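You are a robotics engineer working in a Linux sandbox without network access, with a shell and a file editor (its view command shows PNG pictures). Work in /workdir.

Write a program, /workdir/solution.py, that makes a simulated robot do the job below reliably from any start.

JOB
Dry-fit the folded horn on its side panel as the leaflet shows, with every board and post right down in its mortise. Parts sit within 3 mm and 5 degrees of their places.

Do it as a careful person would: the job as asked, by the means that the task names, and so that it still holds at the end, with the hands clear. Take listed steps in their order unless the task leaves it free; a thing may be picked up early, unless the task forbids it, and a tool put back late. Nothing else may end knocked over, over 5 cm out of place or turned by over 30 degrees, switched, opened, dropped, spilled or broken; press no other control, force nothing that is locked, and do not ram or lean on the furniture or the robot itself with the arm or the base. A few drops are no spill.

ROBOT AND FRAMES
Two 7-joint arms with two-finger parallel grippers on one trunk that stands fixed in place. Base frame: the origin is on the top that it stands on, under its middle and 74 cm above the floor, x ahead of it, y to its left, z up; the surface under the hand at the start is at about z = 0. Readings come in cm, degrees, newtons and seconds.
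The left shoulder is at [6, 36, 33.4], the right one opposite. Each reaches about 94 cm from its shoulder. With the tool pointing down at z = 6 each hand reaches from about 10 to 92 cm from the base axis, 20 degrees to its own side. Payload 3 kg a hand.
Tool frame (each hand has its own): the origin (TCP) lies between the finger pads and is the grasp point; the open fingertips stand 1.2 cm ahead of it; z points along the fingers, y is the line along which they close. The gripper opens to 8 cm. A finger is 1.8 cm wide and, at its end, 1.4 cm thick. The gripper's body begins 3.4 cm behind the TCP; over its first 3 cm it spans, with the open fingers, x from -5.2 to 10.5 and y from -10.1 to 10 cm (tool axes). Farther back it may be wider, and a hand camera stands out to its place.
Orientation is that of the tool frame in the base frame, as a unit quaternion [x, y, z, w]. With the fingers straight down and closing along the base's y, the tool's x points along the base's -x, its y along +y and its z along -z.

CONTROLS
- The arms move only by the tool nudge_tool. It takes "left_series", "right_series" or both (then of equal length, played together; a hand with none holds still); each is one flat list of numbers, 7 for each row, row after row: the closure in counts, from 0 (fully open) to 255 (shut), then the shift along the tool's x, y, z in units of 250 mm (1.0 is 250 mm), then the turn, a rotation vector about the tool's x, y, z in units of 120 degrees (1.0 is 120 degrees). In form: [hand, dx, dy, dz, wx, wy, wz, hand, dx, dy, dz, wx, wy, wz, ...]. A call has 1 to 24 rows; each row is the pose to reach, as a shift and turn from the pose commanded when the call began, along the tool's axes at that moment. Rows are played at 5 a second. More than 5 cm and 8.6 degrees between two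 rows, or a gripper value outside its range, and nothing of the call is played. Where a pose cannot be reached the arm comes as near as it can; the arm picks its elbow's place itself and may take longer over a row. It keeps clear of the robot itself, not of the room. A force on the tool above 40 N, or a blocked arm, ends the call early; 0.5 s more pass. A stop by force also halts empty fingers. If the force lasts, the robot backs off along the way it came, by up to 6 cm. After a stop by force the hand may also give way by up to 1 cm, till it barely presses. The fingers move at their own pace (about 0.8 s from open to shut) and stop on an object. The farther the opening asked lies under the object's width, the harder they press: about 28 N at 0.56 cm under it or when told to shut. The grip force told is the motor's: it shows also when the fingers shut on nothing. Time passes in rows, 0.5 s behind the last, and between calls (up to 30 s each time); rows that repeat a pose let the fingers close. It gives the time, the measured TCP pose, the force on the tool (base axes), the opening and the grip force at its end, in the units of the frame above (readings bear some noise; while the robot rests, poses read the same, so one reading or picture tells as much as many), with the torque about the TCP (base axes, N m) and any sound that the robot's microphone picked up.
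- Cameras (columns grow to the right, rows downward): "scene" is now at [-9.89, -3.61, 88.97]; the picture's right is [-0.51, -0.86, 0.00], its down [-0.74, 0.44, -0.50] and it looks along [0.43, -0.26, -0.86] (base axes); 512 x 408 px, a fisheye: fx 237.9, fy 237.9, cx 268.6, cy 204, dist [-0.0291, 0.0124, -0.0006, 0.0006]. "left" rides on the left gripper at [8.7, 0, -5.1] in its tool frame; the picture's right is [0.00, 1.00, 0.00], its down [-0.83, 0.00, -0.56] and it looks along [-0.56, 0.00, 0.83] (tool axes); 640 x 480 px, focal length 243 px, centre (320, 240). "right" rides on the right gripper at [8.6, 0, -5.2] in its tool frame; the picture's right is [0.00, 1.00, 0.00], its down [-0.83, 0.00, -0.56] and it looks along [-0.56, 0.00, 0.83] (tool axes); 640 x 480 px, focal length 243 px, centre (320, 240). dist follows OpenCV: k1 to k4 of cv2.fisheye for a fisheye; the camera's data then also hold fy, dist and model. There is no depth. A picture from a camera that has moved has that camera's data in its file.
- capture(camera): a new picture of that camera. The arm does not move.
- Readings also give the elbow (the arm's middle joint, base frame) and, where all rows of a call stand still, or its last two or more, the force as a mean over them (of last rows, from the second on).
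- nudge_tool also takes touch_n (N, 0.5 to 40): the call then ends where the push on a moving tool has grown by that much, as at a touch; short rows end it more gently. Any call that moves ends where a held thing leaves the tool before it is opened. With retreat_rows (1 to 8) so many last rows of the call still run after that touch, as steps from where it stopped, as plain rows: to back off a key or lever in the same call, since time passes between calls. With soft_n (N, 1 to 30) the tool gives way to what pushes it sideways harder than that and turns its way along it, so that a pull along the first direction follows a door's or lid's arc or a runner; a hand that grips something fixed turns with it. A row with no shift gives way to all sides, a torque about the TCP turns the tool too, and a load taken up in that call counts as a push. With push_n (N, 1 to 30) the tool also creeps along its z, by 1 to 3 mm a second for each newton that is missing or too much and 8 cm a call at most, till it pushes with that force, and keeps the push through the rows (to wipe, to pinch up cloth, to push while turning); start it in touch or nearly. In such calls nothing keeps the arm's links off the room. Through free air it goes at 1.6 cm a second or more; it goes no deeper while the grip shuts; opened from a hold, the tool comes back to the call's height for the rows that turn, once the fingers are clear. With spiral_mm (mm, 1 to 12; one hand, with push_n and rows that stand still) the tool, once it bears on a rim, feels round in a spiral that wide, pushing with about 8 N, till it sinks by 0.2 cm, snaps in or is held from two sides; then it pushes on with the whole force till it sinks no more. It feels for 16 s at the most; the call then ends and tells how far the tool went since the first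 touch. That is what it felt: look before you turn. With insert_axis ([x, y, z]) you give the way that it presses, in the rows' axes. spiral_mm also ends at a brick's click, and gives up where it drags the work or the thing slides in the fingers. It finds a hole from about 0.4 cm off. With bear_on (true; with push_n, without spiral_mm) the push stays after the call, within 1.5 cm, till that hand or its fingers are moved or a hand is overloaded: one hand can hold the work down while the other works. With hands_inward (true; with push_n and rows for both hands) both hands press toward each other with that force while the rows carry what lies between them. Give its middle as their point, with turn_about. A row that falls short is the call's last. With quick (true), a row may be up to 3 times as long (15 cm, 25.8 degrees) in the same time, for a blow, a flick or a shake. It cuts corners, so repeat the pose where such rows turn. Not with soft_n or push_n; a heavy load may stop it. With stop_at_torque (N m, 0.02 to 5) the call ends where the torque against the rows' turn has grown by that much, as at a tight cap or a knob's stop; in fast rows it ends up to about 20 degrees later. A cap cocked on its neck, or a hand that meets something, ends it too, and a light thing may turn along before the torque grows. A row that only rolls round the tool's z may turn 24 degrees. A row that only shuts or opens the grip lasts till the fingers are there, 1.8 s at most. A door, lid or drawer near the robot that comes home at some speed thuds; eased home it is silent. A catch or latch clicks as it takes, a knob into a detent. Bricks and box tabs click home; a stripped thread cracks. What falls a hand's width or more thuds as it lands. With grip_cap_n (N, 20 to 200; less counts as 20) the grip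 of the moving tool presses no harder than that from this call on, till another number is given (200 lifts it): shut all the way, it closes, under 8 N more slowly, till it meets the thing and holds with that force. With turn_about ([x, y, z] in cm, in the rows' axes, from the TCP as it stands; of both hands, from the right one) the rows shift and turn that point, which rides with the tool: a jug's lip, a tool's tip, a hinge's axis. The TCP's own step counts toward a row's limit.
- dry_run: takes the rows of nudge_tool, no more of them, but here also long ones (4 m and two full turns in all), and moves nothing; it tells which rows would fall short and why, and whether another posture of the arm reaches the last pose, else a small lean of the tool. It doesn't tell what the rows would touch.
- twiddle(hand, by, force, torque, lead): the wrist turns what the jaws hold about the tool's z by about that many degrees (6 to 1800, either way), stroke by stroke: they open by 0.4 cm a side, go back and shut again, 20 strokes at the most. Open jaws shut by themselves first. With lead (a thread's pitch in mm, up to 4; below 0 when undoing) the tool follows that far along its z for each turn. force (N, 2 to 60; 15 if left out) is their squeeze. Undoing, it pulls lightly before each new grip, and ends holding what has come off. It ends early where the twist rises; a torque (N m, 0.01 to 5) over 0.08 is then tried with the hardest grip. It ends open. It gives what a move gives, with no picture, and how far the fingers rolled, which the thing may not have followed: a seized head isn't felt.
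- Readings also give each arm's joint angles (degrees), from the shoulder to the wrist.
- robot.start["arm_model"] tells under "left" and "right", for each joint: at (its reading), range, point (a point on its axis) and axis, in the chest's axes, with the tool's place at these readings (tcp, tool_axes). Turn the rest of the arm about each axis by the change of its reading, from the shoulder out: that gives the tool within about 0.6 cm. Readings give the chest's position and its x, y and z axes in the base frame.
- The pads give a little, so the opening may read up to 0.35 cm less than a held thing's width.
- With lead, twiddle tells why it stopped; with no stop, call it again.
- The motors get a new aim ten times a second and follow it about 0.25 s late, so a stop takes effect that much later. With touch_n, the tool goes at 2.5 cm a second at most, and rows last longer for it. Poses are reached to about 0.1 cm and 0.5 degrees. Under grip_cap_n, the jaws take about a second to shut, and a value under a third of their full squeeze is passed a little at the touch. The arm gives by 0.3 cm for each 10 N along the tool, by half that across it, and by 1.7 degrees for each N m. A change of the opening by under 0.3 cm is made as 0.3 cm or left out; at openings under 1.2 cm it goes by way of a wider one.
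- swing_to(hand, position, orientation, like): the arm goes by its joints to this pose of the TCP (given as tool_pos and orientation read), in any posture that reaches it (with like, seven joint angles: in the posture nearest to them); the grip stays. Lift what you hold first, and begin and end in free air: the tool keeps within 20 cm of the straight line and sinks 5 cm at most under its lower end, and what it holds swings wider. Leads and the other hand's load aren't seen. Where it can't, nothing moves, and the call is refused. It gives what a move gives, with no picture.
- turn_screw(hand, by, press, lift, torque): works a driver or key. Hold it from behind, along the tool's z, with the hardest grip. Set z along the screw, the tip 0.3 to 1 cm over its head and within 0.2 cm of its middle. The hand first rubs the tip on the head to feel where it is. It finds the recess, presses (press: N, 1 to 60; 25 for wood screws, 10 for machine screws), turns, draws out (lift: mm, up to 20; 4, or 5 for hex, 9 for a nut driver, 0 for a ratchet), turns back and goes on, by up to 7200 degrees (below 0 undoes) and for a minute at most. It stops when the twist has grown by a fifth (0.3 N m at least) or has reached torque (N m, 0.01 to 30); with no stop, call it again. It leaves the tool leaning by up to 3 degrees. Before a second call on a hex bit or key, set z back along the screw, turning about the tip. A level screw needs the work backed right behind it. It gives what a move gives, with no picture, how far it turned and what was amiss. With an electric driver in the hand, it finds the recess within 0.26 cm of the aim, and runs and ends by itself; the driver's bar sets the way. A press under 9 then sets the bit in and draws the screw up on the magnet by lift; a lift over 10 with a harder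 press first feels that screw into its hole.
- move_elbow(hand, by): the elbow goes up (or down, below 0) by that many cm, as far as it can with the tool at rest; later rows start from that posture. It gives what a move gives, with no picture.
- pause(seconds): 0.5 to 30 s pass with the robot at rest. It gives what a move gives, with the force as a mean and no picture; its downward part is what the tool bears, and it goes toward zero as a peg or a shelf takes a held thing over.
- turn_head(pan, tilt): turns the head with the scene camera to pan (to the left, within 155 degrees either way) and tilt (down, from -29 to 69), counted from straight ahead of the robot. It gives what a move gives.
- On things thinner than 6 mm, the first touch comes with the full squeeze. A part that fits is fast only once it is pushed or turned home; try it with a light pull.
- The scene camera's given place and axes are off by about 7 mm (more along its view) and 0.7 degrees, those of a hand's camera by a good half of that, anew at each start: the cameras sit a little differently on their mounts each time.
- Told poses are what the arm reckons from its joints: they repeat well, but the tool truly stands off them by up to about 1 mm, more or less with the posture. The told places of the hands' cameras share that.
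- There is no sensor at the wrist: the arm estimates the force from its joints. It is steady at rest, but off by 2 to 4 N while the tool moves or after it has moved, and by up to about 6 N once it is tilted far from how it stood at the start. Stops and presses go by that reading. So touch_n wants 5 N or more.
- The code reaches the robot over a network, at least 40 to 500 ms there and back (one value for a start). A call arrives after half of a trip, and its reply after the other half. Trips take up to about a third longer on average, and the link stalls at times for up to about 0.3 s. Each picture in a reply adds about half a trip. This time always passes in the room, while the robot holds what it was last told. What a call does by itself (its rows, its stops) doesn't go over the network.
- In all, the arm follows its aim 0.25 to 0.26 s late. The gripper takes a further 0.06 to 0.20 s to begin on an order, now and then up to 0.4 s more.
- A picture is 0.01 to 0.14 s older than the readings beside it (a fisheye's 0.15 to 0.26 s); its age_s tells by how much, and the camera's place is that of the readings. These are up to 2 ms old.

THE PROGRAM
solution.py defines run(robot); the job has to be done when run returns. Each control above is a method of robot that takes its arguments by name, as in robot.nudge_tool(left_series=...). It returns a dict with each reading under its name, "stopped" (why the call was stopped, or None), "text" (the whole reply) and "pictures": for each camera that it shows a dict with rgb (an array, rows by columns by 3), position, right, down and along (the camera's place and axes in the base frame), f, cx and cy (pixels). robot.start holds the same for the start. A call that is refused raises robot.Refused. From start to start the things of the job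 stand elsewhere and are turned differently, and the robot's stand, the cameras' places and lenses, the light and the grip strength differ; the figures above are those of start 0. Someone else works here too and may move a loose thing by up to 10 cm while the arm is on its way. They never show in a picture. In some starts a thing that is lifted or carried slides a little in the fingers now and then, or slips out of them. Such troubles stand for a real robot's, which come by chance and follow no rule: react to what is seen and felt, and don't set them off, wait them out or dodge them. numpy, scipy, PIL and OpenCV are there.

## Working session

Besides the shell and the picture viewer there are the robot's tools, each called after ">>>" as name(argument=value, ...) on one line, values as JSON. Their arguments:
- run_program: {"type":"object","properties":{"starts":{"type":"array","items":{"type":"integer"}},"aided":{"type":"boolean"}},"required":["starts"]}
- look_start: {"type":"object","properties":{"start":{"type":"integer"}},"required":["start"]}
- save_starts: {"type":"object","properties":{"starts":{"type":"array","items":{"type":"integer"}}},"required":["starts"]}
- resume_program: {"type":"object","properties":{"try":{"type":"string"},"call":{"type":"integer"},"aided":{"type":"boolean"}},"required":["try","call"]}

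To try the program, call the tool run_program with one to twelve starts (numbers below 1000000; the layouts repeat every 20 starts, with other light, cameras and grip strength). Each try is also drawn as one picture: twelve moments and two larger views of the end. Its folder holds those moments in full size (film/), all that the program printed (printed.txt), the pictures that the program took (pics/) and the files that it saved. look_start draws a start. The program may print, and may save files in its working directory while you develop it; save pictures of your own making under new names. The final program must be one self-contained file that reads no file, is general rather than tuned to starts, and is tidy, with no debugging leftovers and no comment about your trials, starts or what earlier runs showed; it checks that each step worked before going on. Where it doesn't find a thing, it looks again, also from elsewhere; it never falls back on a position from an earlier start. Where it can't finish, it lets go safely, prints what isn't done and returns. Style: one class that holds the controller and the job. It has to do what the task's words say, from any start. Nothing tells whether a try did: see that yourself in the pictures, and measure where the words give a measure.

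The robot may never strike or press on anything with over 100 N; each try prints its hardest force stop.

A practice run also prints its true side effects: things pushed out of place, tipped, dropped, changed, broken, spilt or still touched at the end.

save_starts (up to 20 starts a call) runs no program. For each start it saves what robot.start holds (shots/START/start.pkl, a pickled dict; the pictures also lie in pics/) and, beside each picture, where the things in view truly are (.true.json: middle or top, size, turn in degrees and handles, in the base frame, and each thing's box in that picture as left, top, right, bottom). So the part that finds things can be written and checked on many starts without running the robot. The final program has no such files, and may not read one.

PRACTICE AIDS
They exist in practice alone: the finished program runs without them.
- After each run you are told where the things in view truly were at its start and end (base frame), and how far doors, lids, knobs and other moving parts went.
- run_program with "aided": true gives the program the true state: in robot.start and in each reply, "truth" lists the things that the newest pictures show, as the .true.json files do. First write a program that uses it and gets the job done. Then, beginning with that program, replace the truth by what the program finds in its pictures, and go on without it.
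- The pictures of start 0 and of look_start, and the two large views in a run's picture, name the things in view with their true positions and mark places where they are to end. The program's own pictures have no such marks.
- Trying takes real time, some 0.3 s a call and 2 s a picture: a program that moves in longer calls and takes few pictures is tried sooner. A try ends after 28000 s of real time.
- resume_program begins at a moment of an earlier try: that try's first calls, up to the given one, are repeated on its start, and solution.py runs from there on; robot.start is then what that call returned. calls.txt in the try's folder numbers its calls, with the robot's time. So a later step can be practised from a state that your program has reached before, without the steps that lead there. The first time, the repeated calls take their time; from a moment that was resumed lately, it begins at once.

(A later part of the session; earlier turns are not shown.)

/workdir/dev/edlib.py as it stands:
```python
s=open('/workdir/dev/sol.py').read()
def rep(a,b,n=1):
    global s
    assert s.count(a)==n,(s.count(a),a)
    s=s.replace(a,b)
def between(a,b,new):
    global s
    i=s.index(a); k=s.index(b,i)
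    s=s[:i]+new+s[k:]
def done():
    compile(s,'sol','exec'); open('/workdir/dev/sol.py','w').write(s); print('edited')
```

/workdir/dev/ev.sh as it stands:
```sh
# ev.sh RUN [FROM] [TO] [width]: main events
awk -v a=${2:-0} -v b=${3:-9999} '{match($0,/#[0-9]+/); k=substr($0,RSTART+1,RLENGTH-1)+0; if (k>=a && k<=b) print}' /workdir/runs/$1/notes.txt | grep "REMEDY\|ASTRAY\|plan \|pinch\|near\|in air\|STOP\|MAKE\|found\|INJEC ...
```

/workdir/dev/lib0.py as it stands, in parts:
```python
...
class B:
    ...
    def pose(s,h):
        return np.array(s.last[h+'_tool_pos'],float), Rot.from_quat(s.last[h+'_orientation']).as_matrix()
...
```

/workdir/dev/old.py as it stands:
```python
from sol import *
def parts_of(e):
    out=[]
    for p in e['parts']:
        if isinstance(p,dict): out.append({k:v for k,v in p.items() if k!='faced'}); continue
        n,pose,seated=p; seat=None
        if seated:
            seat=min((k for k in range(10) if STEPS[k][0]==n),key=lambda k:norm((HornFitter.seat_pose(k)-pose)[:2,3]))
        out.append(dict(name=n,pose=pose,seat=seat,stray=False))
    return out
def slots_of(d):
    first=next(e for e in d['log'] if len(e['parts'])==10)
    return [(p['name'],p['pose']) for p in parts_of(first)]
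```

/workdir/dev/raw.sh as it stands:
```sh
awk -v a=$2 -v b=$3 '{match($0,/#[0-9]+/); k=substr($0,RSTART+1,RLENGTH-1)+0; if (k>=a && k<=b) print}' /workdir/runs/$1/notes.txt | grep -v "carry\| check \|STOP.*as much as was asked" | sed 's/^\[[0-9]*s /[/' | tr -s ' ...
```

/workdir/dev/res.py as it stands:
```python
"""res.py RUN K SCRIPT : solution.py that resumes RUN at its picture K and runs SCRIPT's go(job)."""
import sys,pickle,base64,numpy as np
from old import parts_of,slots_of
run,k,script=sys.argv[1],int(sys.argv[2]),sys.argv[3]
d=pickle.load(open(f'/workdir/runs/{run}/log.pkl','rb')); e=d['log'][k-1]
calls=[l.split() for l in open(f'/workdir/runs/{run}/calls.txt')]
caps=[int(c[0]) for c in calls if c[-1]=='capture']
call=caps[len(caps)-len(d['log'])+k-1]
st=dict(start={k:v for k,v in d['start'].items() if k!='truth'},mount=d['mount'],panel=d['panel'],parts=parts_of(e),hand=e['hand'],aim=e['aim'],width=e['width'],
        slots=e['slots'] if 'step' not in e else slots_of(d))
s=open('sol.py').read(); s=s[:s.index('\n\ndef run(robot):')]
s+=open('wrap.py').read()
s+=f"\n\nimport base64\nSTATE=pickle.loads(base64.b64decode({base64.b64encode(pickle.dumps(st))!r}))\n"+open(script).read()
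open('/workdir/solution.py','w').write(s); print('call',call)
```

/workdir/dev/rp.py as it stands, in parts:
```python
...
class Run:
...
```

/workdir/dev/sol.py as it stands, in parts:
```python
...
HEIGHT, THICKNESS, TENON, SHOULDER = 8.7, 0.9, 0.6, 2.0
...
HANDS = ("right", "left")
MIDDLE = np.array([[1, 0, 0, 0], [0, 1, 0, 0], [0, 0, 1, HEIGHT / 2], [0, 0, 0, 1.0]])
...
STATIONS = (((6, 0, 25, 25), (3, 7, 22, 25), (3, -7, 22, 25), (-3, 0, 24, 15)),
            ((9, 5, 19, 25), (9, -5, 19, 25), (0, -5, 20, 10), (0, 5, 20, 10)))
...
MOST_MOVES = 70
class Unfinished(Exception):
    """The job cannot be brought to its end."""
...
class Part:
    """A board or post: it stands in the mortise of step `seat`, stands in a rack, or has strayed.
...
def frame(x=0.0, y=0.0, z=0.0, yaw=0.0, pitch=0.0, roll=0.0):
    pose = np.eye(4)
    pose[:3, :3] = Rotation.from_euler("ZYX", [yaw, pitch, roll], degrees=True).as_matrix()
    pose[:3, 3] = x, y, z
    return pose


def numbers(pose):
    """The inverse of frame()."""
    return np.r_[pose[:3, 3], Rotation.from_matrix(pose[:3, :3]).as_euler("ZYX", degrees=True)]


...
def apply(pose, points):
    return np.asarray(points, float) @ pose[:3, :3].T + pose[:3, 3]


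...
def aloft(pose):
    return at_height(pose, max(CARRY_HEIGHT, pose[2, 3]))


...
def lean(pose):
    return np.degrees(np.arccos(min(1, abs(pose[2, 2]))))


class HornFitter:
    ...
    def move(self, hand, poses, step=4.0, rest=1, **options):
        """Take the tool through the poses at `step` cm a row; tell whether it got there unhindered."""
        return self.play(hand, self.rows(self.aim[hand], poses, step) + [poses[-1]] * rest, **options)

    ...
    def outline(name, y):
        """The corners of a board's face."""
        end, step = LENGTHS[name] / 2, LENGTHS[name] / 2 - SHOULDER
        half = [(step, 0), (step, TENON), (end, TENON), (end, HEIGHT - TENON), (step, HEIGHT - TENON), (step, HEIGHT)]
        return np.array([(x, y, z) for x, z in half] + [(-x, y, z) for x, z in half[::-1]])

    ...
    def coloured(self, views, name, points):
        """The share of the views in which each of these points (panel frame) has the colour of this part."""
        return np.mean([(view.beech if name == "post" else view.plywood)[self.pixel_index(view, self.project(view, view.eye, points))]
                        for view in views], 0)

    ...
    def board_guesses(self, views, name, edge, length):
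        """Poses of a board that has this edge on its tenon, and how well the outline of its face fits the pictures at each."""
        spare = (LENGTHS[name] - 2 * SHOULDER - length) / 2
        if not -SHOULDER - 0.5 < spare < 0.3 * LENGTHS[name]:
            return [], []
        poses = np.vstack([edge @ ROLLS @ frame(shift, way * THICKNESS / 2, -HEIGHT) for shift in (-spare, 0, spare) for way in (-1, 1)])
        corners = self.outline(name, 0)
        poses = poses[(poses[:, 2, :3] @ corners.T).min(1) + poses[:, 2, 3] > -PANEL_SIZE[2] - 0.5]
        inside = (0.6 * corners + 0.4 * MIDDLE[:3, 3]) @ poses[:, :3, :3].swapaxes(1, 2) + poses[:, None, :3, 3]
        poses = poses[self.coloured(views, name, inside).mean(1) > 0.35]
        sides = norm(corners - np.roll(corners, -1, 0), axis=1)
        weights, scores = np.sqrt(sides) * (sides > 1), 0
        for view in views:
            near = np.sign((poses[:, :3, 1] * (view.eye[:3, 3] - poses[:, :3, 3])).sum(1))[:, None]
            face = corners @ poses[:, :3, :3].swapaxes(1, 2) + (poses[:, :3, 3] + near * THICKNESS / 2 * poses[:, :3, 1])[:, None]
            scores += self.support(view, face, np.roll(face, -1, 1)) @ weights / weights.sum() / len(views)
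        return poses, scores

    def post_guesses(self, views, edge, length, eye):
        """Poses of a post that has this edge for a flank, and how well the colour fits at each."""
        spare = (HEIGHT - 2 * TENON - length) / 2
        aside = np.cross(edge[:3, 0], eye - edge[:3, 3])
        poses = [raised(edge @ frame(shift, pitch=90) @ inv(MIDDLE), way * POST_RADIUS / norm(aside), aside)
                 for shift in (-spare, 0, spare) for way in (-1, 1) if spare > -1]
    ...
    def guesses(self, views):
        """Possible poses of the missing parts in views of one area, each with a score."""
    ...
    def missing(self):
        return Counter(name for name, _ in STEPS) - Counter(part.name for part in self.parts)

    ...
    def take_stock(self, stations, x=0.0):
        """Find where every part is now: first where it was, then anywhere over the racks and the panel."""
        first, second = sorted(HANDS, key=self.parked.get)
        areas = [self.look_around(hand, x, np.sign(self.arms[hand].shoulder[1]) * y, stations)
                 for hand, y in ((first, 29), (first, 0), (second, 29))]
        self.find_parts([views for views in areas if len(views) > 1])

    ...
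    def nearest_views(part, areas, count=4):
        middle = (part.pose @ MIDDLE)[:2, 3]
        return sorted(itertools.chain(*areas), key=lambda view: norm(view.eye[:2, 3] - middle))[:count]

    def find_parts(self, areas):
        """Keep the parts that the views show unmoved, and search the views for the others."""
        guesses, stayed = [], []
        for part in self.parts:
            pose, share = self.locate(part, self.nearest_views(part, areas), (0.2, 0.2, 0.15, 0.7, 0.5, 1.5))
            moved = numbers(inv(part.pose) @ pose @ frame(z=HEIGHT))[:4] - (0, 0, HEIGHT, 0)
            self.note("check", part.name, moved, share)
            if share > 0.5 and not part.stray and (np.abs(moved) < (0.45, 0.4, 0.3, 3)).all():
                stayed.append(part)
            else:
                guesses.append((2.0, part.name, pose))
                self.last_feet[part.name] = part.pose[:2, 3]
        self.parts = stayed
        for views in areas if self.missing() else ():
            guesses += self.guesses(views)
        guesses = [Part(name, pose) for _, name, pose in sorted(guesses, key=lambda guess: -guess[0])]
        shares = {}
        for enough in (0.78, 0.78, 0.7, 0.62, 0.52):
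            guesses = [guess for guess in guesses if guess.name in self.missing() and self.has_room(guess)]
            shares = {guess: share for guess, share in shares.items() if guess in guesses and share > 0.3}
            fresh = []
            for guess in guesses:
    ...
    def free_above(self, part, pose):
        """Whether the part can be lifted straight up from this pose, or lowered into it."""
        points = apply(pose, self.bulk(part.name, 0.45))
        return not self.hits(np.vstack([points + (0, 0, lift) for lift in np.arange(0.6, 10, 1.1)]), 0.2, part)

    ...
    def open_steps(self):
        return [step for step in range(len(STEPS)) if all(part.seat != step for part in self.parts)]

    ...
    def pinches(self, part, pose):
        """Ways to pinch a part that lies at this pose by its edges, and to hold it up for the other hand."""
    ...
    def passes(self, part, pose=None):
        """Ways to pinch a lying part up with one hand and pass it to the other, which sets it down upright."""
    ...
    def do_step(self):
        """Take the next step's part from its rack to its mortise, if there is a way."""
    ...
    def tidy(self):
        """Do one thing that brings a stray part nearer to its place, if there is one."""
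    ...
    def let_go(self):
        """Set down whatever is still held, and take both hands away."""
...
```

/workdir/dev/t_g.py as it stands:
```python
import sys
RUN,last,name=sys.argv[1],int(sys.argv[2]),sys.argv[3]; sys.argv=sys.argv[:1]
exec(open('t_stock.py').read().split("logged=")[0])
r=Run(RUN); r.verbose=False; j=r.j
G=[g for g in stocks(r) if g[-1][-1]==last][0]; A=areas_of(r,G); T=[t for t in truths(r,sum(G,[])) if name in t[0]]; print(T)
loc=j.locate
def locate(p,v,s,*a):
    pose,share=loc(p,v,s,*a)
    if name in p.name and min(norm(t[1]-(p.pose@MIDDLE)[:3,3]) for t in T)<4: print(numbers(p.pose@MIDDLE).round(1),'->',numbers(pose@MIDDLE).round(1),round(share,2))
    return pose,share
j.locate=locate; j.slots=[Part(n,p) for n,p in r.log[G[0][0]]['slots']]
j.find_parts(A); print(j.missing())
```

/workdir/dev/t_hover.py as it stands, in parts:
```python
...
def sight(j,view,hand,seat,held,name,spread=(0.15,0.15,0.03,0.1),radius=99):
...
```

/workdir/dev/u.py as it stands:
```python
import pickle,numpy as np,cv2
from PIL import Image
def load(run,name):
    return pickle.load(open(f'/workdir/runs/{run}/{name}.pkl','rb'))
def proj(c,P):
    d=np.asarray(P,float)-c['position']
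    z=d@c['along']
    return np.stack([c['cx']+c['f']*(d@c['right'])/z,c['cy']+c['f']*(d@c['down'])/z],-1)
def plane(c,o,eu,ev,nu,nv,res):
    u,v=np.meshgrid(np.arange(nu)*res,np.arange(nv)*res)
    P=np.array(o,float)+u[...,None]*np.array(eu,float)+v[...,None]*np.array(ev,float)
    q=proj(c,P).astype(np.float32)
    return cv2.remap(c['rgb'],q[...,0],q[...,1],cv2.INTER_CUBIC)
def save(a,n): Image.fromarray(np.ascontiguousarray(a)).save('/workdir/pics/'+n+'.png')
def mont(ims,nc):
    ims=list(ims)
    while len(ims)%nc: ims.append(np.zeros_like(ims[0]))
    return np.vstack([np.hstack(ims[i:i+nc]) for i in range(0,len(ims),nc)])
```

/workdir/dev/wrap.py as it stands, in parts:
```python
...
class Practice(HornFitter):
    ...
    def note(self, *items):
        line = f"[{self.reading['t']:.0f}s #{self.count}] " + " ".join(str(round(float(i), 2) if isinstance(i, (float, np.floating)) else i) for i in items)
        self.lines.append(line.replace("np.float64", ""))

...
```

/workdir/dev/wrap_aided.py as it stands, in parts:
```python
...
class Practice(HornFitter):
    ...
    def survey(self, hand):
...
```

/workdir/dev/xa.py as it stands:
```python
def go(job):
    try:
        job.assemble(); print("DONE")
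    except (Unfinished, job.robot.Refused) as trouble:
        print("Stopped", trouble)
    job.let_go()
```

```bash
cd /workdir/dev; python3 t_stock.py 030_start65:75,137 030_start69:92 029_start62:41 029_start71:35; cat >> t_g.py <<'EOF'
print([(p.name,numbers(p.pose@MIDDLE).round(1)) for p in j.parts if name in p.name])
EOF
python3 t_g.py 030_start65 75 spine; ./raw.sh 030_start65 60 80; grep -n "#75\]" ../runs/030_start65/notes.txt | cut -c1-150
```

```text
030_start65 75 PHANTOM spine [16.2 3.2 7. 87.9 2.8 97.4] 0.53; missed spine [10.7 -0.1 4. ] tilt 12
030_start65 137 missed spine [12.4 -0. -0. ] tilt 105
030_start69 92 missed short divider [-3.3 -3.6 4. ] tilt 0
029_start71 35 missed post [12.3 25.3 0.6] tilt 92
[('spine', array([10.725, -0.14 ,  4.023]), 12)]
[ 9.8  0.   3.7 90.   0.   0. ] -> [10.2  0.2  3.4 89.3  2.   1.8] 0.2
[10.2  0.2  3.4 89.3  2.   1.8] -> [10.5 -0.1  2.7 90.9  1.7  7.3] 0.24
Counter()
[('spine', array([16.2,  3.2,  7. , 87.9,  2.8, 97.4]))]
[#60] truth [-0. 0.08 -0.03] 0
[#60] in hand [-0.03 0. 0.02 0. -0.08] 0.7
[#61] truth [-0.09 0. 0.02] 0
[#61] in hand [-0.01 -0. 0.02 -0.01 -0.31] 0.65
[#61] insert 0 0 [ 0.02 -0.03 0.01 0. 0.11 -0.2 ] [-1.7, -1.2, 11.6]
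[#62] inspect post right [ 0.06 -0.06 0.04 -0. 0. 0. ] 0.86
[#63] inspect post left [ 0.04 0.02 0.03 -0. 0. 0. ] 0.95
[#64] in hand [ 0.13 -0.02 0.07 -0.01 0.38] 0.83
[#64] plan post left (330, 0, 0, 0, 2.7)
[#64] INJECT post 12
[#64] STOP left fly INJECTED DROP
[#64] ASTRAY
[#75] found post [ 0.33 12.13 1.03 41.73 89.92 0.79] 0.84
[#75] REMEDY post ('pinch', 'left', (1.0), (5.0), (1.0), (1.0))
[#75] pinch post left [ 2.67 14.16 1.7 -139.06 -23.92 0. ]
[#78] near [ 0.05 0.04 -0.12 0. 0.12 0.32] 0.85
[#78] pinched 0.08 1.69
[#79] in air [ 0. -0.09 -0.05 1.47] 0.81
[#80] in hand [ 0.17 0.03 -0.02 -0.47 0.3 ] 0.79
[#80] plan post right (0, 0, 0, 0, 2.7)
111:[407s #75] check short divider [ 0.02 -0.08 -0.    0.01] 0.89
112:[407s #75] check spine [ 0.32 -0.48 -0.35 -0.73] 0.2
113:[407s #75] check end board [-0.01  0.    0.11  0.07] 0.91
114:[407s #75] check medium divider [-0.03  0.05  0.02  0.23] 0.88
115:[407s #75] check deflector [ 0.05  0.01  0.08 -0.09] 0.9
116:[407s #75] check post [-0.03 -0.06  0.11 -0.  ] 0.82
117:[407s #75] check long divider [0.02 0.02 0.03 0.08] 0.89
118:[407s #75] check post [-0.09 -0.1   0.1   0.  ] 0.15
119:[407s #75] check end board [ 0.02  0.01 -0.    0.02] 0.91
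120:[407s #75] check baffle [ 0.01  0.    0.02 -0.07] 0.92
121:[407s #75] found post [ 0.33 12.13  1.03 41.73 89.92  0.79] 0.84
122:[407s #75] REMEDY post ('pinch', 'left', (1.0), (5.0), (1.0), (1.0))
123:[407s #75] pinch post left [   2.67   14.16    1.7  -139.06  -23.92    0.  ]
```

```bash
cd /workdir/dev; cat > e.py <<'EOF'
from edlib import *
rep('''        poses = poses[self.coloured(views, name, inside).mean(1) > 0.35]
        sides = norm(corners - np.roll(corners, -1, 0), axis=1)
''','''        poses = poses[self.coloured(views, name, inside).mean(1) > 0.35]
        return poses, self.outline_scores(views, name, poses)

    def tipped_guesses(self, views, part):
        """The poses that best fit the pictures if a board has tipped about its foot, each with its score."""
        poses = np.array([part.pose @ frame(0, -side * THICKNESS / 2, TENON + lift, roll=side * roll) @ frame(0, side * THICKNESS / 2, -TENON)
                          for side, roll, lift in itertools.product((-1, 1), np.arange(4, 92, 2), (0, 0.3))])
        scores = self.outline_scores(views, part.name, poses)
        return [(scores[best] + 0.2, part.name, poses[best]) for best in np.argsort(scores)[-4:] if scores[best] > 0.25]

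    def outline_scores(self, views, name, poses):
        corners = self.outline(name, 0)
        sides = norm(corners - np.roll(corners, -1, 0), axis=1)
''')
rep('''        return poses, scores

    def post_guesses''','''        return scores

    def post_guesses''')
rep('''            pose, share = self.locate(part, self.nearest_views(part, areas), (0.2, 0.2, 0.15, 0.7, 0.5, 1.5))
''','''            views = self.nearest_views(part, areas)
            pose, share = self.locate(part, views, (0.2, 0.2, 0.15, 0.7, 0.5, 1.5))
''')
rep('''                guesses.append((2.0, part.name, pose))
''','''                guesses.append((2.0, part.name, pose))
                if part.name != "post" and lean(part.pose) < 4.5:
                    guesses += self.tipped_guesses(views, part)
''')
done()
EOF
python3 e.py; python3 t_g.py 030_start65 75 spine;  python3 t_g.py 030_start65 137 spine; python3 t_g.py 030_start69 92 short; ./raw.sh 030_start69 76 94 | head -40
```

```text
edited
[('spine', array([10.725, -0.14 ,  4.023]), 12)]
[ 9.8  0.   3.7 90.   0.   0. ] -> [10.2  0.2  3.4 89.3  2.   1.8] 0.2
[10.2  0.2  3.4 89.3  2.   1.8] -> [10.5 -0.1  2.7 90.9  1.7  7.3] 0.24
[10.6 -0.   3.8 90.   0.  12. ] -> [10.7 -0.   3.8 90.1 -0.3 11.1] 0.72
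[10.9 -0.   4.  90.   0.  16. ] -> [11.  -0.   3.9 90.1 -0.2 16.7] 0.5
[10.7 -0.   3.8 90.1 -0.3 11.1] -> [10.7 -0.   3.8 90.1 -0.3 11.1] 0.72
[10.5 -0.   4.1 90.   0.  10. ] -> [10.7 -0.   3.8 90.1 -0.3 11.1] 0.72
[11.  -0.   3.7 90.   0.  18. ] -> [11.  -0.   3.9 90.1 -0.3 16.8] 0.49
[10.7 -0.   3.8 90.1 -0.3 11.1] -> [10.7 -0.   3.8 90.1 -0.3 11.1] 0.72
[11.  -0.   3.9 90.1 -0.2 16.7] -> [11.  -0.   3.9 90.1 -0.2 16.7] 0.49
Counter()
[('spine', array([10.7, -0. ,  3.8, 90.1, -0.3, 11.1]))]
[('spine', array([13.425, -0.145,  1.823]), 72), ('spine', array([12.398, -0.049, -0.024]), 105)]
[13.3 -0.   1.6 89.9 -0.  72.4] -> [13.3 -0.   1.6 89.9 -0.  72.4] 0.94
[13.3 -0.   1.6 89.9 -0.  72.4] -> [13.3 -0.   1.6 89.9 -0.  72.4] 0.94
[  13.5    1.9    1.5   87.2    0.  -115. ] -> [  13.3    2.1    1.7   89.6    0.6 -106.9] 0.67
Counter()
[('spine', array([13.3, -0. ,  1.6, 89.9, -0. , 72.4]))]
[('short divider', array([-3.526, -2.707,  3.947]), 12), ('short divider', array([-3.329, -3.562,  4.01 ]), 0)]
[  -3.6   -2.7    3.8 -175.     0.1   12.2] -> [  -3.6   -2.7    3.8 -175.     0.1   12.3] 0.82
[  -3.6   -2.7    3.8 -175.     0.1   12.3] -> [  -3.6   -2.7    3.8 -175.     0.1   12.3] 0.82
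[-3.6 -1.9  3.4  4.9  0.   0. ] -> [ -3.6  -2.6   3.8   5.    0.3 -10.8] 0.81
Counter()
[('short divider', array([  -3.6,   -2.7,    3.8, -175. ,    0.1,   12.3]))]
[#76] in hand [ 0.11 0.03 -0.03 0.36 0.88] 0.76
[#76] plan post left (150, 180, 0, 0, 2.7)
[#77] truth [-0.02 0.04 0.15] 1
[#77] in hand [-0.01 0. -0. 0. 0.14] 0.78
[#77] mortise [ 0.01 -0. 0.04 -0.1 ] 0.91
[#78] truth [-0. 0.06 0.07] 0
[#78] in hand [-0.01 0. 0. 0. 0.15] 0.76
[#79] truth [-0. 0.12 0.16] 1
[#79] in hand [-0.03 0. 0.01 0.03 0.94] 0.76
[#79] moved post [ 0.09 -0.05 0. 0. -0.82 -0.47]
[#79] insert 0 0 [ 0.04 -0.06 0.04 -0.06 -0.69 -0.67] [-4.1, 3.1, 15.9]
[#80] inspect post left [ 0.01 -0.01 -0.01 0. 0. 0. ] 0.91
[#91] found short divider [ -3.55 -2.7 3.83 -174.97 0.08 12.24] 0.83
[#91] REMEDY short divider ('tip', 0)
```

```bash
cd /workdir/dev; cat > e.py <<'EOF'
from edlib import *
between('''    def assemble(self):''','''    def let_go(self):''','''    def survey(self):
        """Take stock, with a second look if a part has gone out of sight."""
        known = len(self.parts)
        self.take_stock(STATIONS[0])
        if len(self.parts) < known:
            self.take_stock(STATIONS[1])

    def assemble(self):
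        """Go through the steps, and take stock after each mishap and at the end."""
        further_looks = [(STATIONS[1], 0.0), (STATIONS[0], -8.0), (STATIONS[0], 8.0), (STATIONS[1], 0.0)]
        self.survey()
        for _ in range(MOST_MOVES):
            if not self.open_steps():
                return
            try:
                if self.tidy():
                    self.survey()
                elif not (self.missing() and further_looks) and self.do_step():
                    if not self.open_steps():
                        self.survey()
                elif further_looks:
                    self.take_stock(*further_looks.pop(0))
                else:
                    break
            except Astray:
                self.note("ASTRAY")
                for hand in HANDS:
                    if not self.parked[hand]:
                        self.move(hand, [aloft(self.aim[hand])], step=1.0, touch_n=12)
                self.survey()
        raise Unfinished("no way was found to go on" + "".join(f", the {name} is not in sight" for name in self.missing()))

''')
done()
EOF
python3 e.py; cat wrap.py; python3 res.py 030_start72 126 xa.py; ./ev.sh 030_start72 110 135
```

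```text
edited


import pickle, sys
np.set_printoptions(suppress=True, precision=2, linewidth=200)
DROPS = {}
TRUE = {"spine board": "spine", "deflector board": "deflector", "baffle board": "baffle", "beech brace post": "post"}


class Slippery:
    """Opens the fingers for a moment after so many rows, as a slip would."""
    def __init__(self, robot):
        self.inner, self.left = robot, None

    def __getattr__(self, name):
        return getattr(self.inner, name)

    def nudge_tool(self, **args):
        key = next(k for k in args if k.endswith("_series"))
        rows = np.reshape(args[key], (-1, 7)).astype(float)
        if self.left is None or self.left >= len(rows):
            self.left = self.left and self.left - len(rows)
            return self.inner.nudge_tool(**args)
        k, self.left = self.left, None
        rows = np.vstack([rows, rows[-1:], rows[-1:]])[:min(24, k + 2)]
        rows[k:, 0] = self.wide
        self.inner.nudge_tool(**{key: [int(v) if i % 7 == 0 else float(v) for i, v in enumerate(rows.ravel())]})
        self.inner.pause(seconds=0.5)
        return dict(self.inner.nudge_tool(**{key: [255, 0, 0, 0, 0, 0, 0] * 4}), stopped="INJECTED DROP")


class Practice(HornFitter):
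    def bring(self, seat):
        part = self.load.part
        self.brought += not part.stray
        if DROPS and not part.stray and self.drops < DROPS["most"] and (
                self.brought == self.nth if "nth" in DROPS else self.dice.random() < DROPS.get(part.name, DROPS.get("any", 0))):
            self.drops += 1
            self.robot.left, self.robot.wide = int(self.dice.integers(*DROPS.get('rows', (3, 20)))), round(255 * (1 - (self.girth(part.name) + 0.5) / 8))
            self.note("INJECT", part.name, self.robot.left)
        try:
            return super().bring(seat)
        finally:
            if DROPS:
                self.robot.left = None

    def __init__(self, robot):
        self.log, self.count, self.lines, self.worst = [], 0, [], 0
        self.first = {k: v for k, v in robot.start.items() if k != "pictures"}
        self.dice, self.drops = np.random.default_rng(int(robot.start["pictures"]["left"]["rgb"].sum()) if DROPS else 0), 0
        robot = Slippery(robot) if DROPS else robot
        self.brought, self.nth = 0, int(self.dice.integers(*DROPS.get("nth", (1, 11))))
        if "STATE" not in globals():
            return super().__init__(robot)
        self.first = STATE["start"]
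        fake = dict(position=(0, 0, 0), right=(1, 0, 0), down=(0, 1, 0), along=(0, 0, 1))
        super().__init__(SimpleNamespace(start=dict(STATE["start"], pictures=dict(left=fake, right=fake))))
        self.robot = robot
        self.reading = robot.pause(seconds=0.5)
        self.mount, self.panel = STATE["mount"], STATE["panel"]
        self.parts = [Part(**p) for p in STATE["parts"]]
        self.slots = [SimpleNamespace(name=n, pose=p) for n, p in STATE["slots"]]
        self.aim = {hand: self.tool(hand) for hand in HANDS}
        self.aim[STATE["hand"]] = STATE["aim"]
        self.opening = {hand: self.width(hand) for hand in HANDS}
        self.parked = {hand: hand != STATE["hand"] for hand in HANDS}

    def note(self, *items):
        line = f"[{self.reading['t']:.0f}s #{self.count}] " + " ".join(str(round(float(i), 2) if isinstance(i, (float, np.floating)) else i) for i in items)
        self.lines.append(line.replace("np.float64", ""))

    def play(self, hand, rows, **options):
        t = self.reading["t"]
        done = super().play(hand, rows, **options)
        if sys._getframe(2).f_code.co_name == "bring" and sys._getframe(1).f_code.co_name == "cruise":
            self.note("carry", len(rows), "rows", self.reading["t"] - t, "s")
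        joints = self.reading[hand + "_joint angles"]
        if (hand in self.panel and apply(inv(self.panel[hand]), self.reading[hand + "_elbow"])[1] < -34.5) or "JOINTS" in globals():
            self.note("joints", hand, sys._getframe(2).f_code.co_name, np.array(joints), np.array(self.reading[hand + "_elbow"]))
        if not done:
            self.note("STOP", hand, sys._getframe(2).f_code.co_name, (self.reading["stopped"] or [l for l in self.reading["text"].split("\n") if "reach" in l][0])[:150])
        if "heard" in self.reading["text"]:
            self.note("SOUND", [l for l in self.reading["text"].split("\n") if "heard" in l])
        return done

    def tuck(self, hand):
        before, aim, t = np.array(self.reading[hand + "_joint angles"]), self.aim[hand], self.reading["t"]
        super().tuck(hand)
        if self.reading["t"] > t and (abs(before[2]) > 40 or abs(self.reading[hand + "_joint angles"][2]) > 15 or self.reading["stopped"]):
            self.note("tuck", hand, before, np.array(self.reading[hand + "_joint angles"]), twist(inv(aim) @ self.aim[hand]), self.reading["t"] - t, self.reading["stopped"])

    def look(self, hand):
        reply = self.robot.capture(camera=hand)
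        picture = reply["pictures"][hand]
        truth = reply.get("truth", [])
        self.count += 1
        self.log.append(dict(hand=hand, picture={k: v for k, v in picture.items() if k != "rgb"}, width=self.width(hand), truth=truth,
                             mount=self.mount[hand], panel=self.panel.get(hand), by=sys._getframe(1).f_code.co_name,
                             parts=[dict(vars(p)) for p in self.parts], slots=[(s.name, s.pose) for s in self.slots], aim=self.aim[hand], tool=self.tool(hand),
                             load=self.load and (self.load.part.name, self.load.pose, getattr(self.load, "seen", None))))
        if self.load and truth and self.load.hand == hand:
            want = self.tool(hand) @ self.load.pose @ frame(z=HEIGHT / 2)
            near = [t for t in truth if TRUE.get(t["name"], t["name"]) == self.load.part.name]
            if near:
                t = min(near, key=lambda t: norm(t["centre"] - want[:3, 3]))
                self.note("   truth", apply(inv(want), t["centre"]), t["tilt"])
        return self.view_of(hand, picture)

    def check_load(self):
        before = self.load.pose
        pitch = super().check_load()
        change = numbers(inv(before) @ self.load.pose)
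        if np.abs(change).max() > 0.01:
            self.note("SLID" if abs(change[2]) > 0.4 else "moved", self.load.part.name, change)
        return pitch


def run(robot):
    job = Practice(robot)
    try:
        go(job) if "STATE" in globals() else job.run()
    except Exception:
        import traceback
        print(traceback.format_exc()[-900:])
    finally:
        open("notes.txt", "w").write("\n".join(job.lines))
        for line in [l for l in job.lines if any(k in l for k in ("reach", "blocked", "INJECT "))][:4]:
            print(line[:100])
        pickle.dump(dict(log=job.log, start=job.first, mount=job.mount, panel=job.panel,
                         parts=[dict(vars(p)) for p in job.parts]), open("log.pkl", "wb"))
call 439
[#110] found spine [13.58 -0.1 1.24 89.66 0.39 78.51] 0.89
[#110] found medium divider [ 2.27 2.02 3.76 4.76 -0.24 -0.01] 0.83
[#110] MAKE ROOM medium divider
[#112] plan medium divider right (180, 0, (0.0), 0, 2.7)
[#116] MAKE ROOM long divider
[#118] plan long divider right (180, 0, (0.0), 0, 2.7)
[#133] found spine [13.5 -0.04 1.18 89.74 0.19 79.49] 0.96
[#133] REMEDY spine ('drag', 180)
[#133] STOP left drag row 4 (left hand): the force on the tool passed its limit at 40 N (the readings are from
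```

>>> resume_program(try="030_start72", call=439, aided=true)

```text
start 72: the program ran to its end; ended at 3167 s after 1293 calls; force stops 13, the hardest at 40 N; side effects: none; picture: runs/031_start72/film.png
truly, at the start (base frame, cm): spine board middle [39.0, 11.4, 5.0], turned 0.0 degrees; long divider middle [39.0, 4.2, 5.0], turned 0.0 degrees; medium divider middle [39.0, -48.2, 5.0], turned 0.0 degrees; short divider middle [34.0, -44.6, 5.0], turned 0.0 degrees; deflector board middle [34.0, 0.6, 5.0], turned 0.0 degrees; baffle board middle [39.0, -51.8, 5.0], turned 0.0 degrees; end board middle [39.0, 7.8, 5.0], turned 0.0 degrees; end board middle [39.0, -55.4, 5.0], turned 0.0 degrees; beech brace post middle [46.0, 0.6, 5.0], turned 90.0 degrees; beech brace post middle [46.0, -44.6, 5.0], turned 90.0 degrees; leaflet middle [64.9, -19.4, 13.3], turned -90.0 degrees; mortised side panel middle [39.0, -22.0, 0.8], turned -90.0 degrees; ceramic resistor middle [47.5, 26.0, 1.5], turned -90.0 degrees; ceramic resistor middle [41.8, 26.0, 1.5], turned -90.0 degrees; red capacitor middle [47.6, 34.0, 2.5], turned -90.0 degrees; terminal plug middle [36.1, 26.0, 1.7], turned -90.0 degrees
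truly, at the end (base frame, cm): spine board middle [48.9, -22.0, 5.3], turned -90.0 degrees; long divider middle [37.9, -16.0, 5.3], turned 0.0 degrees; medium divider middle [41.3, -19.9, 5.3], turned 5.0 degrees; short divider middle [35.5, -25.6, 5.3], turned 5.0 degrees; deflector board middle [45.2, -32.1, 5.3], turned -135.0 degrees; baffle board middle [39.0, -51.8, 5.0], turned 0.0 degrees; end board middle [39.0, 11.4, 4.9], turned 0.0 degrees; end board middle [39.0, -55.4, 5.0], turned 0.0 degrees; beech brace post middle [48.6, -5.1, 2.2], turned -31.0 degrees; beech brace post middle [42.5, -12.1, 5.3], turned 89.0 degrees; crossover board middle [39.0, 57.0, 2.7], turned -90.0 degrees; leaflet middle [63.8, 57.0, 13.3], turned -90.0 degrees; large copper coil middle [47.0, 79.0, 1.3], turned 90.0 degrees
Stopped no way was found to go on
```

```bash
cd /workdir/dev; ./ev.sh 031_start72 0 9999 130 | head -150
```

```text
[#11] found spine [13.5 -0.07 1.15 90.01 -0.15 79.62] 0.88
[#11] REMEDY spine ('drag', 180)
[#11] STOP left drag row 20 (left hand): the force on the tool passed its limit at 40 N (the readings are from after the stop)
[#22] found spine [ 10.23 0.03 0.49 -86.47 -0.29 90.7 ] 0.96
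[#22] REMEDY spine ('drag', 135)
[#22] STOP right drag row 10 (right hand): touch
[#33] found spine [10.22 0.12 0.54 93.67 -0.08 89.81] 0.97
[#33] REMEDY spine ('drag', 180)
[#33] STOP left drag row 12 (left hand): touch
[#44] found spine [ 10.23 0.08 0.51 -86.24 -0.11 90.68] 0.96
[#44] REMEDY spine ('drag', 225)
[#44] STOP right drag row 8 (right hand): touch
[#55] found spine [ 8.2 -2.33 0.42 85.1 0.14 89.4 ] 0.95
[#55] REMEDY spine ('pinch', 'right', (2.0), (-5.0), (0.0), (1.0))
[#55] pinch spine right [ 7.13 -14.74 1.3 -94.9 -0.14 0.6 ]
[#58] near [-0.01 0.06 0.09 0.05 0.01 0.4 ] 0.96
[#58] pinched -0.37 7.46
[#58] STOP right travel row 10 (right hand): the held thing left the tool
[#58] ASTRAY
[#69] found spine [ 7.88 -0.66 0.5 90.65 -0.01 89.69] 0.97
[#69] REMEDY spine ('pinch', 'right', (3.0), (4.0), (0.0), (-1.0))
[#69] pinch spine right [ 7.74 11.79 1.36 90.65 -0.01 -0.31]
[#72] near [-0.02 0.01 -0.04 0.04 0. 0.43] 0.98
[#72] pinched -0.14 7.46
[#73] in air [ 0.1 -0.03 0.03 0.45] 0.73
[#74] plan spine left (0, 180, (0.5), 0, 2.7)
[#93] plan long divider right (180, 180, (0.0), 0, 2.7)
[#93] STOP right fly row 4 (right hand): the held thing left the tool
[#93] ASTRAY
[#104] found long divider [-1.45 19.11 1.24 16.13 0.58 87.43] 0.95
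[#104] found post [ 9.59 16.74 0.72 -109.27 83.54 0.66] 0.89
[#116] found long divider [ -1.42 19.11 1.13 -163.86 -0.4 92.18] 0.9
[#116] found post [ 9.56 16.78 0.75 -108.56 82.41 -178.62] 0.81
[#116] REMEDY long divider ('pinch', 'left', (-3.0), (6.0), (-1.0), (-0.0))
[#116] pinch long divider left [-8.49 17.1 2.04 16.14 0.4 -2.18]
[#119] near [-0.05 0.06 0.03 -0.18 -0.07 -0.14] 0.94
[#119] pinched -0.09 7.46
[#120] in air [-0.18 -0.09 -0.14 0.85] 0.81
[#121] plan long divider right (180, 0, (1.0), 0, 2.7)
[#136] found deflector [ -4.9 17.78 0.49 -177.87 0.15 92.42] 0.95
[#136] found post [ 9.55 16.78 0.85 -106.09 83.38 -176.08] 0.89
[#136] REMEDY deflector ('drag', 270)
[#136] STOP left drag row 11 (left hand): touch
[#136] STOP left drag row 10 (left hand): the force on the tool passed its limit at 40 N (the readings are from after the stop)
[#147] found post [ 9.55 16.77 0.73 -20.19 -0.02 83.16] 0.87
[#147] found deflector [-5.19 16.16 0.15 -0.04 0.17 74.2 ] 0.93
[#147] REMEDY deflector ('drag', 225)
[#147] STOP left drag row 8 (left hand): touch
[#147] STOP left drag row 2 (left hand): the force on the tool passed its limit at 40 N (the readings are from after the stop)
[#147] STOP left withdraw row 2 (left hand): the force on the tool passed its limit at 40 N (the readings are from after the stop)
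[#158] found deflector [-5.27 16.15 0.1 0.2 -0.82 74.24] 0.92
[#158] found post [ 9.57 16.81 0.74 -108.51 83.65 -178.28] 0.88
[#158] REMEDY deflector ('drag', 270)
[#158] STOP left drag row 8 (left hand): the force on the tool passed its limit at 40 N (the readings are from after the stop)
[#158] STOP left drag row 2 (left hand): the force on the tool passed its limit at 40 N (the readings are from after the stop)
[#158] STOP left withdraw row 1 (left hand): the force on the tool passed its limit at 40 N (the readings are from after the stop)
[#169] found deflector [-4.86 16.18 0.11 -0.12 0.03 75.04] 0.89
[#169] found post [ 9.6 16.78 0.67 -20.36 -0.01 84.07] 0.88
[#169] REMEDY deflector ('drag', 315)
[#169] STOP left drag row 9 (left hand): the force on the tool passed its limit at 40 N (the readings are from after the stop)
[#169] STOP left drag row 3 (left hand): the force on the tool passed its limit at 40 N (the readings are from after the stop)
2 [#169] STOP left withdraw row 2 (left hand): the force on the tool passed its limit at 40 N (the readings are from after the stop)
[#169] STOP left withdraw row 1 (left hand): the force on the tool passed its limit at 40 N (the readings are from after the stop)
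[#180] found deflector [-4.92 16.15 0.1 -0.09 0.01 74.28] 0.91
[#180] found post [ 9.59 16.77 0.72 -20.68 -0.03 83.87] 0.87
[#180] REMEDY deflector ('drag', 180)
[#180] STOP left drag row 16 (left hand): touch
[#191] found post [ 9.56 16.8 0.72 -108.12 83.83 -176.93] 0.9
[#191] found deflector [-15.3 16.04 -0.64 -1.01 -7.82 90.12] 0.93
[#191] REMEDY deflector ('drag', 135)
[#191] STOP right drag row 9 (right hand): touch
[#191] STOP right drag row 7 (right hand): the force on the tool passed its limit at 40 N (the readings are from after the stop)
[#202] found deflector [-15.57 15.71 -0.45 -4.29 -7.69 90.03] 0.93
[#202] found post [ 9.54 16.79 0.82 -21.22 -0. 83.75] 0.89
[#202] REMEDY deflector ('drag', 90)
[#202] STOP left drag row 10 (left hand): touch
[#213] found post [ 9.54 16.81 0.82 -110.06 84.28 -179.07] 0.88
[#213] found deflector [-15.56 16.2 -0.6 -4.93 -7.66 89.84] 0.83
[#213] REMEDY deflector ('drag', 180)
[#213] STOP right drag row 8 (right hand): touch
[#224] found deflector [-16.7 16.36 -0.98 -5.66 -0.14 90.1 ] 0.91
[#224] found post [ 9.57 16.83 0.72 -112.28 83.69 178.75] 0.87
[#224] REMEDY deflector ('pinch', 'right', (-5.0), (6.0), (0.0), (1.0))
[#224] pinch deflector right [-16.43 19.09 0.04 -95.69 -11.9 0.15]
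[#226] near [ 0.02 -0.06 0.1 0.06 -0.06 -0.11] 0.97
[#226] pinched -0.26 7.49
[#226] STOP right pinch_up row 14 (right hand): the held thing left the tool
[#226] ASTRAY
[#237] found post [ 9.54 16.8 0.76 -111.68 83.84 179.44] 0.87
[#237] found deflector [-16.79 16.54 -1.04 -5.81 -0.05 90.35] 0.95
[#237] REMEDY deflector ('pinch', 'right', (-6.0), (6.0), (0.0), (1.0))
[#237] pinch deflector right [-16.51 19.26 -0.02 -95.82 -11.65 0.05]
[#239] near [ 0.04 0.05 0.05 -0.28 0.1 -0.07] 0.98
[#239] pinched -0.14 7.49
[#240] in air [-0.16 0.16 -0.04 -0.28] 0.71
[#241] plan deflector left (180, 0, (0.0), 0, 2.7)
[#256] found post [ 9.58 16.81 0.67 -107.69 83.42 -176.5 ] 0.85
[#258] plan medium divider right (180, 180, (0.0), 0, 2.7)
[#264] plan short divider right (0, 0, (-2.0), 0, 2.7)
[#270] plan deflector right (180, 180, (0.0), 0, 2.7)
[#276] plan post right (300, 0, 0, 0, 2.7)
[#292] found post [ 9.55 16.85 0.79 -103.49 83.62 -172.1 ] 0.84
[#303] found post [ 9.63 16.77 0.64 -108.82 84.17 2.07] 0.83
[#303] found spine [ 9.8 -0.1 4.08 -90.34 -0.46 2.16] 0.83
[#303] MAKE ROOM end board
[#305] plan end board right (0, 0, (0.0), 0, 2.7)
[#309] MAKE ROOM post
[#311] plan post right (300, 0, 0, 0, 2.7)
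[#315] MAKE ROOM deflector
[#317] plan deflector right (180, 0, (0.0), 0, 2.7)
[#321] MAKE ROOM short divider
[#323] plan short divider right (0, 180, (-2.0), 0, 2.7)
[#327] MAKE ROOM medium divider
[#329] plan medium divider right (180, 0, (0.0), 0, 2.7)
[#344] found post [ 9.55 16.82 0.81 -112.34 84. 179.22] 0.88
[#344] found spine [ 9.92 0.03 3.88 -90.12 -0.08 0.72] 0.88
[#346] plan medium divider right (180, 180, (0.0), 0, 2.7)
[#352] plan short divider right (0, 0, (-2.0), 0, 2.7)
[#358] plan deflector right (180, 180, (0.0), 0, 2.7)
[#364] plan post right (300, 0, 0, 0, 2.7)
[#383] found post [ 9.5 16.88 0.86 -112.23 83.67 179.96] 0.87
[#395] found post [ 9.52 16.84 0.71 -114.92 83.55 -2.94] 0.81
```

View /workdir/runs/031_start72/film.png

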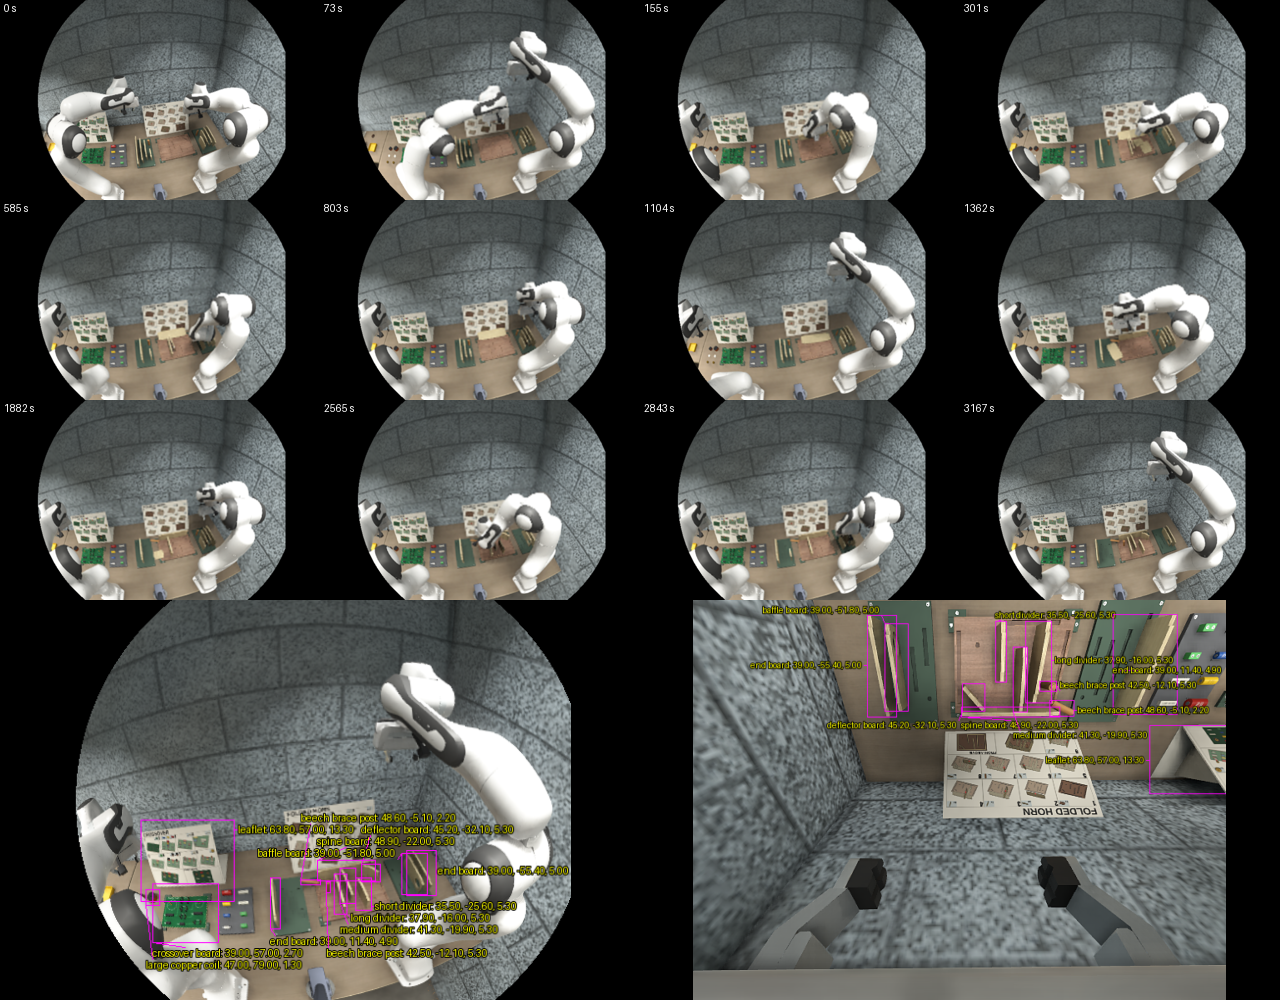

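```bash
cd /workdir/dev; grep -n "#303\]\|#292\]" ../runs/031_start72/notes.txt | grep spine | cut -c1-130; head -3 ../runs/031_start72/calls.txt; cat mv.py; cat > t_pin.py <<'EOF'
import sys,time
from rp import *
r=Run(sys.argv[1]); j=r.j; k=int(sys.argv[2])
j.parts=[Part(**p) for p in (parts_of(r.log[k]) if k>0 else r.d['parts'])]; j.slots=[Part(n,p) for n,p in r.log[k]['slots']]
part=[p for p in j.parts if p.stray and sys.argv[3] in p.name][0]
if len(sys.argv)>4: j.parts=[p for p in j.parts if p is part or p.seat is None]
print(apply(part.pose,[(0,0,0),(0,0,HEIGHT)]).round(1), 'free',j.free_above(part,part.pose))
from collections import Counter
C=Counter()
for n in ('gripper_fits','reachable','can_carry','handover'):
    def wrap(f,n=n):
        def g(*a,**k):
            v=f(*a,**k); C[n,bool(v)]+=1; return v
        return g
    setattr(j,n,wrap(getattr(j,n)))
print(len(list(j.pinches(part,part.pose))),C); print(next(j.passes(part),None) is not None,C)
EOF
python3 t_pin.py 031_start72 -1 post;  python3 t_pin.py 031_start72 -1 post bare; python3 mv.py 031_start72 391,392 1
```

```text
401:[2620s #292] check spine [-0.02  0.08 -0.04 -0.15] 0.82
412:[2663s #303] check spine [ 0.07 -0.21  0.32 -0.32] 0.83
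417:[2663s #303] found spine [  9.8   -0.1    4.08 -90.34  -0.46   2.16] 0.83
1 3.7 s nudge_tool
2 5.4 s swing_to
3 7.3 s nudge_tool
import sys,glob,os
from u import *
run=sys.argv[1] if sys.argv[1]!='-' else max(os.listdir('/workdir/runs'))
fs=sorted((f for f in glob.glob(f'/workdir/runs/{run}/pics/*.png') if not os.path.basename(f).startswith('000')),key=lambda f:int(os.path.basename(f).split('_')[0]))
ks=[int(k) for k in sys.argv[2].split(',')]; sc=float(sys.argv[3]) if len(sys.argv)>3 else 0.7
ims=[]
for k in ks:
    a=np.array(Image.open(fs[k-1]).convert('RGB'))
    if a.shape[1]==640: a=a[::-1,::-1]
    a=cv2.resize(a,(int(640*sc),int(480*sc)),interpolation=cv2.INTER_AREA); cv2.putText(a,str(k),(5,20),0,0.6,(255,0,0),2); ims.append(a)
save(mont(ims,min(len(ims),3 if sc>0.55 else 4)),'a'); print(run,len(fs))
[[11.1 20.8  0.2]
 [ 7.9 12.8  1.2]] free True
0 Counter({('gripper_fits', False): 26, ('reachable', False): 8, ('gripper_fits', True): 4})
False Counter({('gripper_fits', False): 52, ('reachable', False): 16, ('gripper_fits', True): 8})
[[11.1 20.8  0.2]
 [ 7.9 12.8  1.2]] free True
34 Counter({('reachable', True): 208, ('can_carry', True): 34, ('reachable', False): 28, ('gripper_fits', True): 16, ('gripper_fits', False): 14})
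True Counter({('reachable', True): 274, ('reachable', False): 49, ('can_carry', True): 42, ('gripper_fits', True): 29, ('gripper_fits', False): 21, ('handover', False): 6, ('handover', True): 1})
031_start72 396
```

View /workdir/pics/a.png

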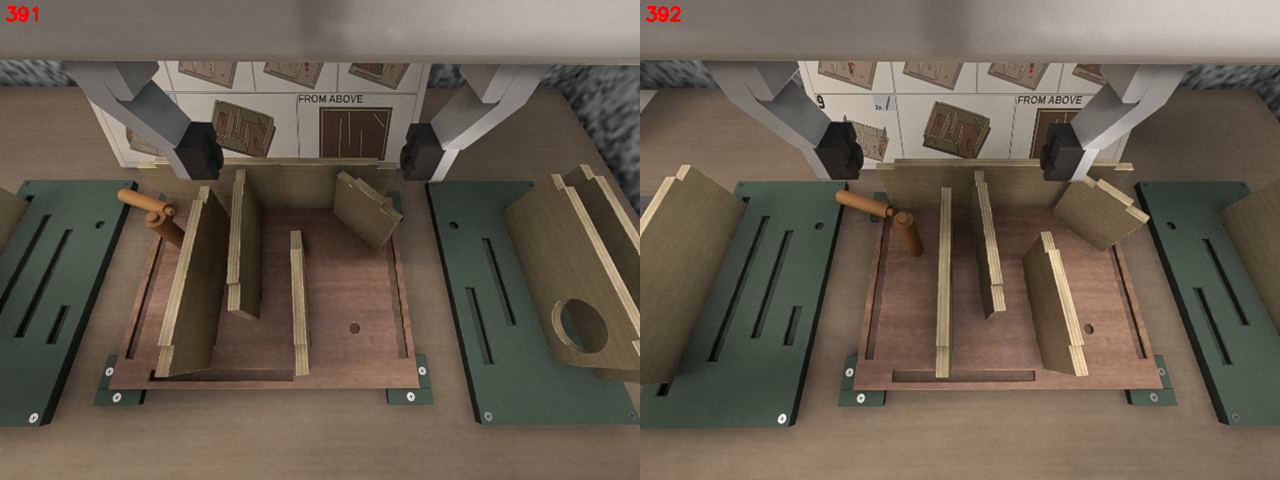

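```bash
cd /workdir/dev; python3 - <<'EOF'
import json,glob,numpy as np
for s in range(20):
    T={}
    for f in glob.glob(f'/workdir/shots/{s}/pics/*.true.json'):
        d=json.load(open(f)); d=d if isinstance(d,list) else d.get('things',d)
        for t in d: T.setdefault(t['name'],[]).append(t)
    if 'mortised side panel' not in T: print(s,'none',list(T)[:3]); continue
    k=[k for k in T['mortised side panel'][0] if k in('centre','middle')][0]
    P=np.array(T['mortised side panel'][0][k])
    L={tuple((np.array(t[k])-P).round(1).tolist())+tuple(t['size'])+(t['yaw'],) for t in T.get('leaflet',[])}
    print(s,L)
EOF
```

```text
0 {(23.9, -0.7, 12.5, 42.0, 19.3, 26.5, -89.0)}
1 {(25.3, -7.3, 12.5, 42.0, 19.3, 26.5, -89.0)}
2 {(25.3, 3.0, 12.5, 42.0, 19.3, 26.5, -90.0)}
3 {(24.8, 1.9, 12.5, 42.0, 19.3, 26.5, -93.0)}
4 {(24.0, -3.1, 12.5, 42.0, 19.3, 26.5, -89.0)}
5 {(25.2, 6.8, 12.5, 42.0, 19.3, 26.5, -90.0)}
6 {(25.7, 0.8, 12.5, 42.0, 19.3, 26.5, -91.0)}
7 {(25.1, -0.7, 12.5, 42.0, 19.3, 26.5, -92.0)}
8 {(24.4, -1.1, 12.5, 42.0, 19.3, 26.5, -90.0)}
9 {(24.7, -2.0, 12.5, 42.0, 19.3, 26.5, -87.0)}
10 {(25.0, 2.4, 12.5, 42.0, 19.3, 26.5, -92.0)}
11 {(25.4, -8.7, 12.5, 42.0, 19.3, 26.5, -89.0)}
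12 {(25.9, 2.6, 12.5, 42.0, 19.3, 26.5, -90.0)}
13 {(24.1, -2.0, 12.5, 42.0, 19.3, 26.5, -91.0), (24.9, 79.0, 12.5, 42.0, 19.3, 26.5, -90.0)}
14 {(24.2, -1.8, 12.5, 42.0, 19.3, 26.5, -87.0)}
15 {(24.7, -2.9, 12.5, 42.0, 19.3, 26.5, -89.0)}
16 {(25.3, -4.1, 12.5, 42.0, 19.3, 26.5, -90.0)}
17 none ['spine board', 'long divider', 'medium divider']
18 {(24.7, -1.0, 12.5, 42.0, 19.3, 26.5, -92.0)}
19 {(24.8, -2.8, 12.5, 42.0, 19.3, 26.5, -87.0)}
```

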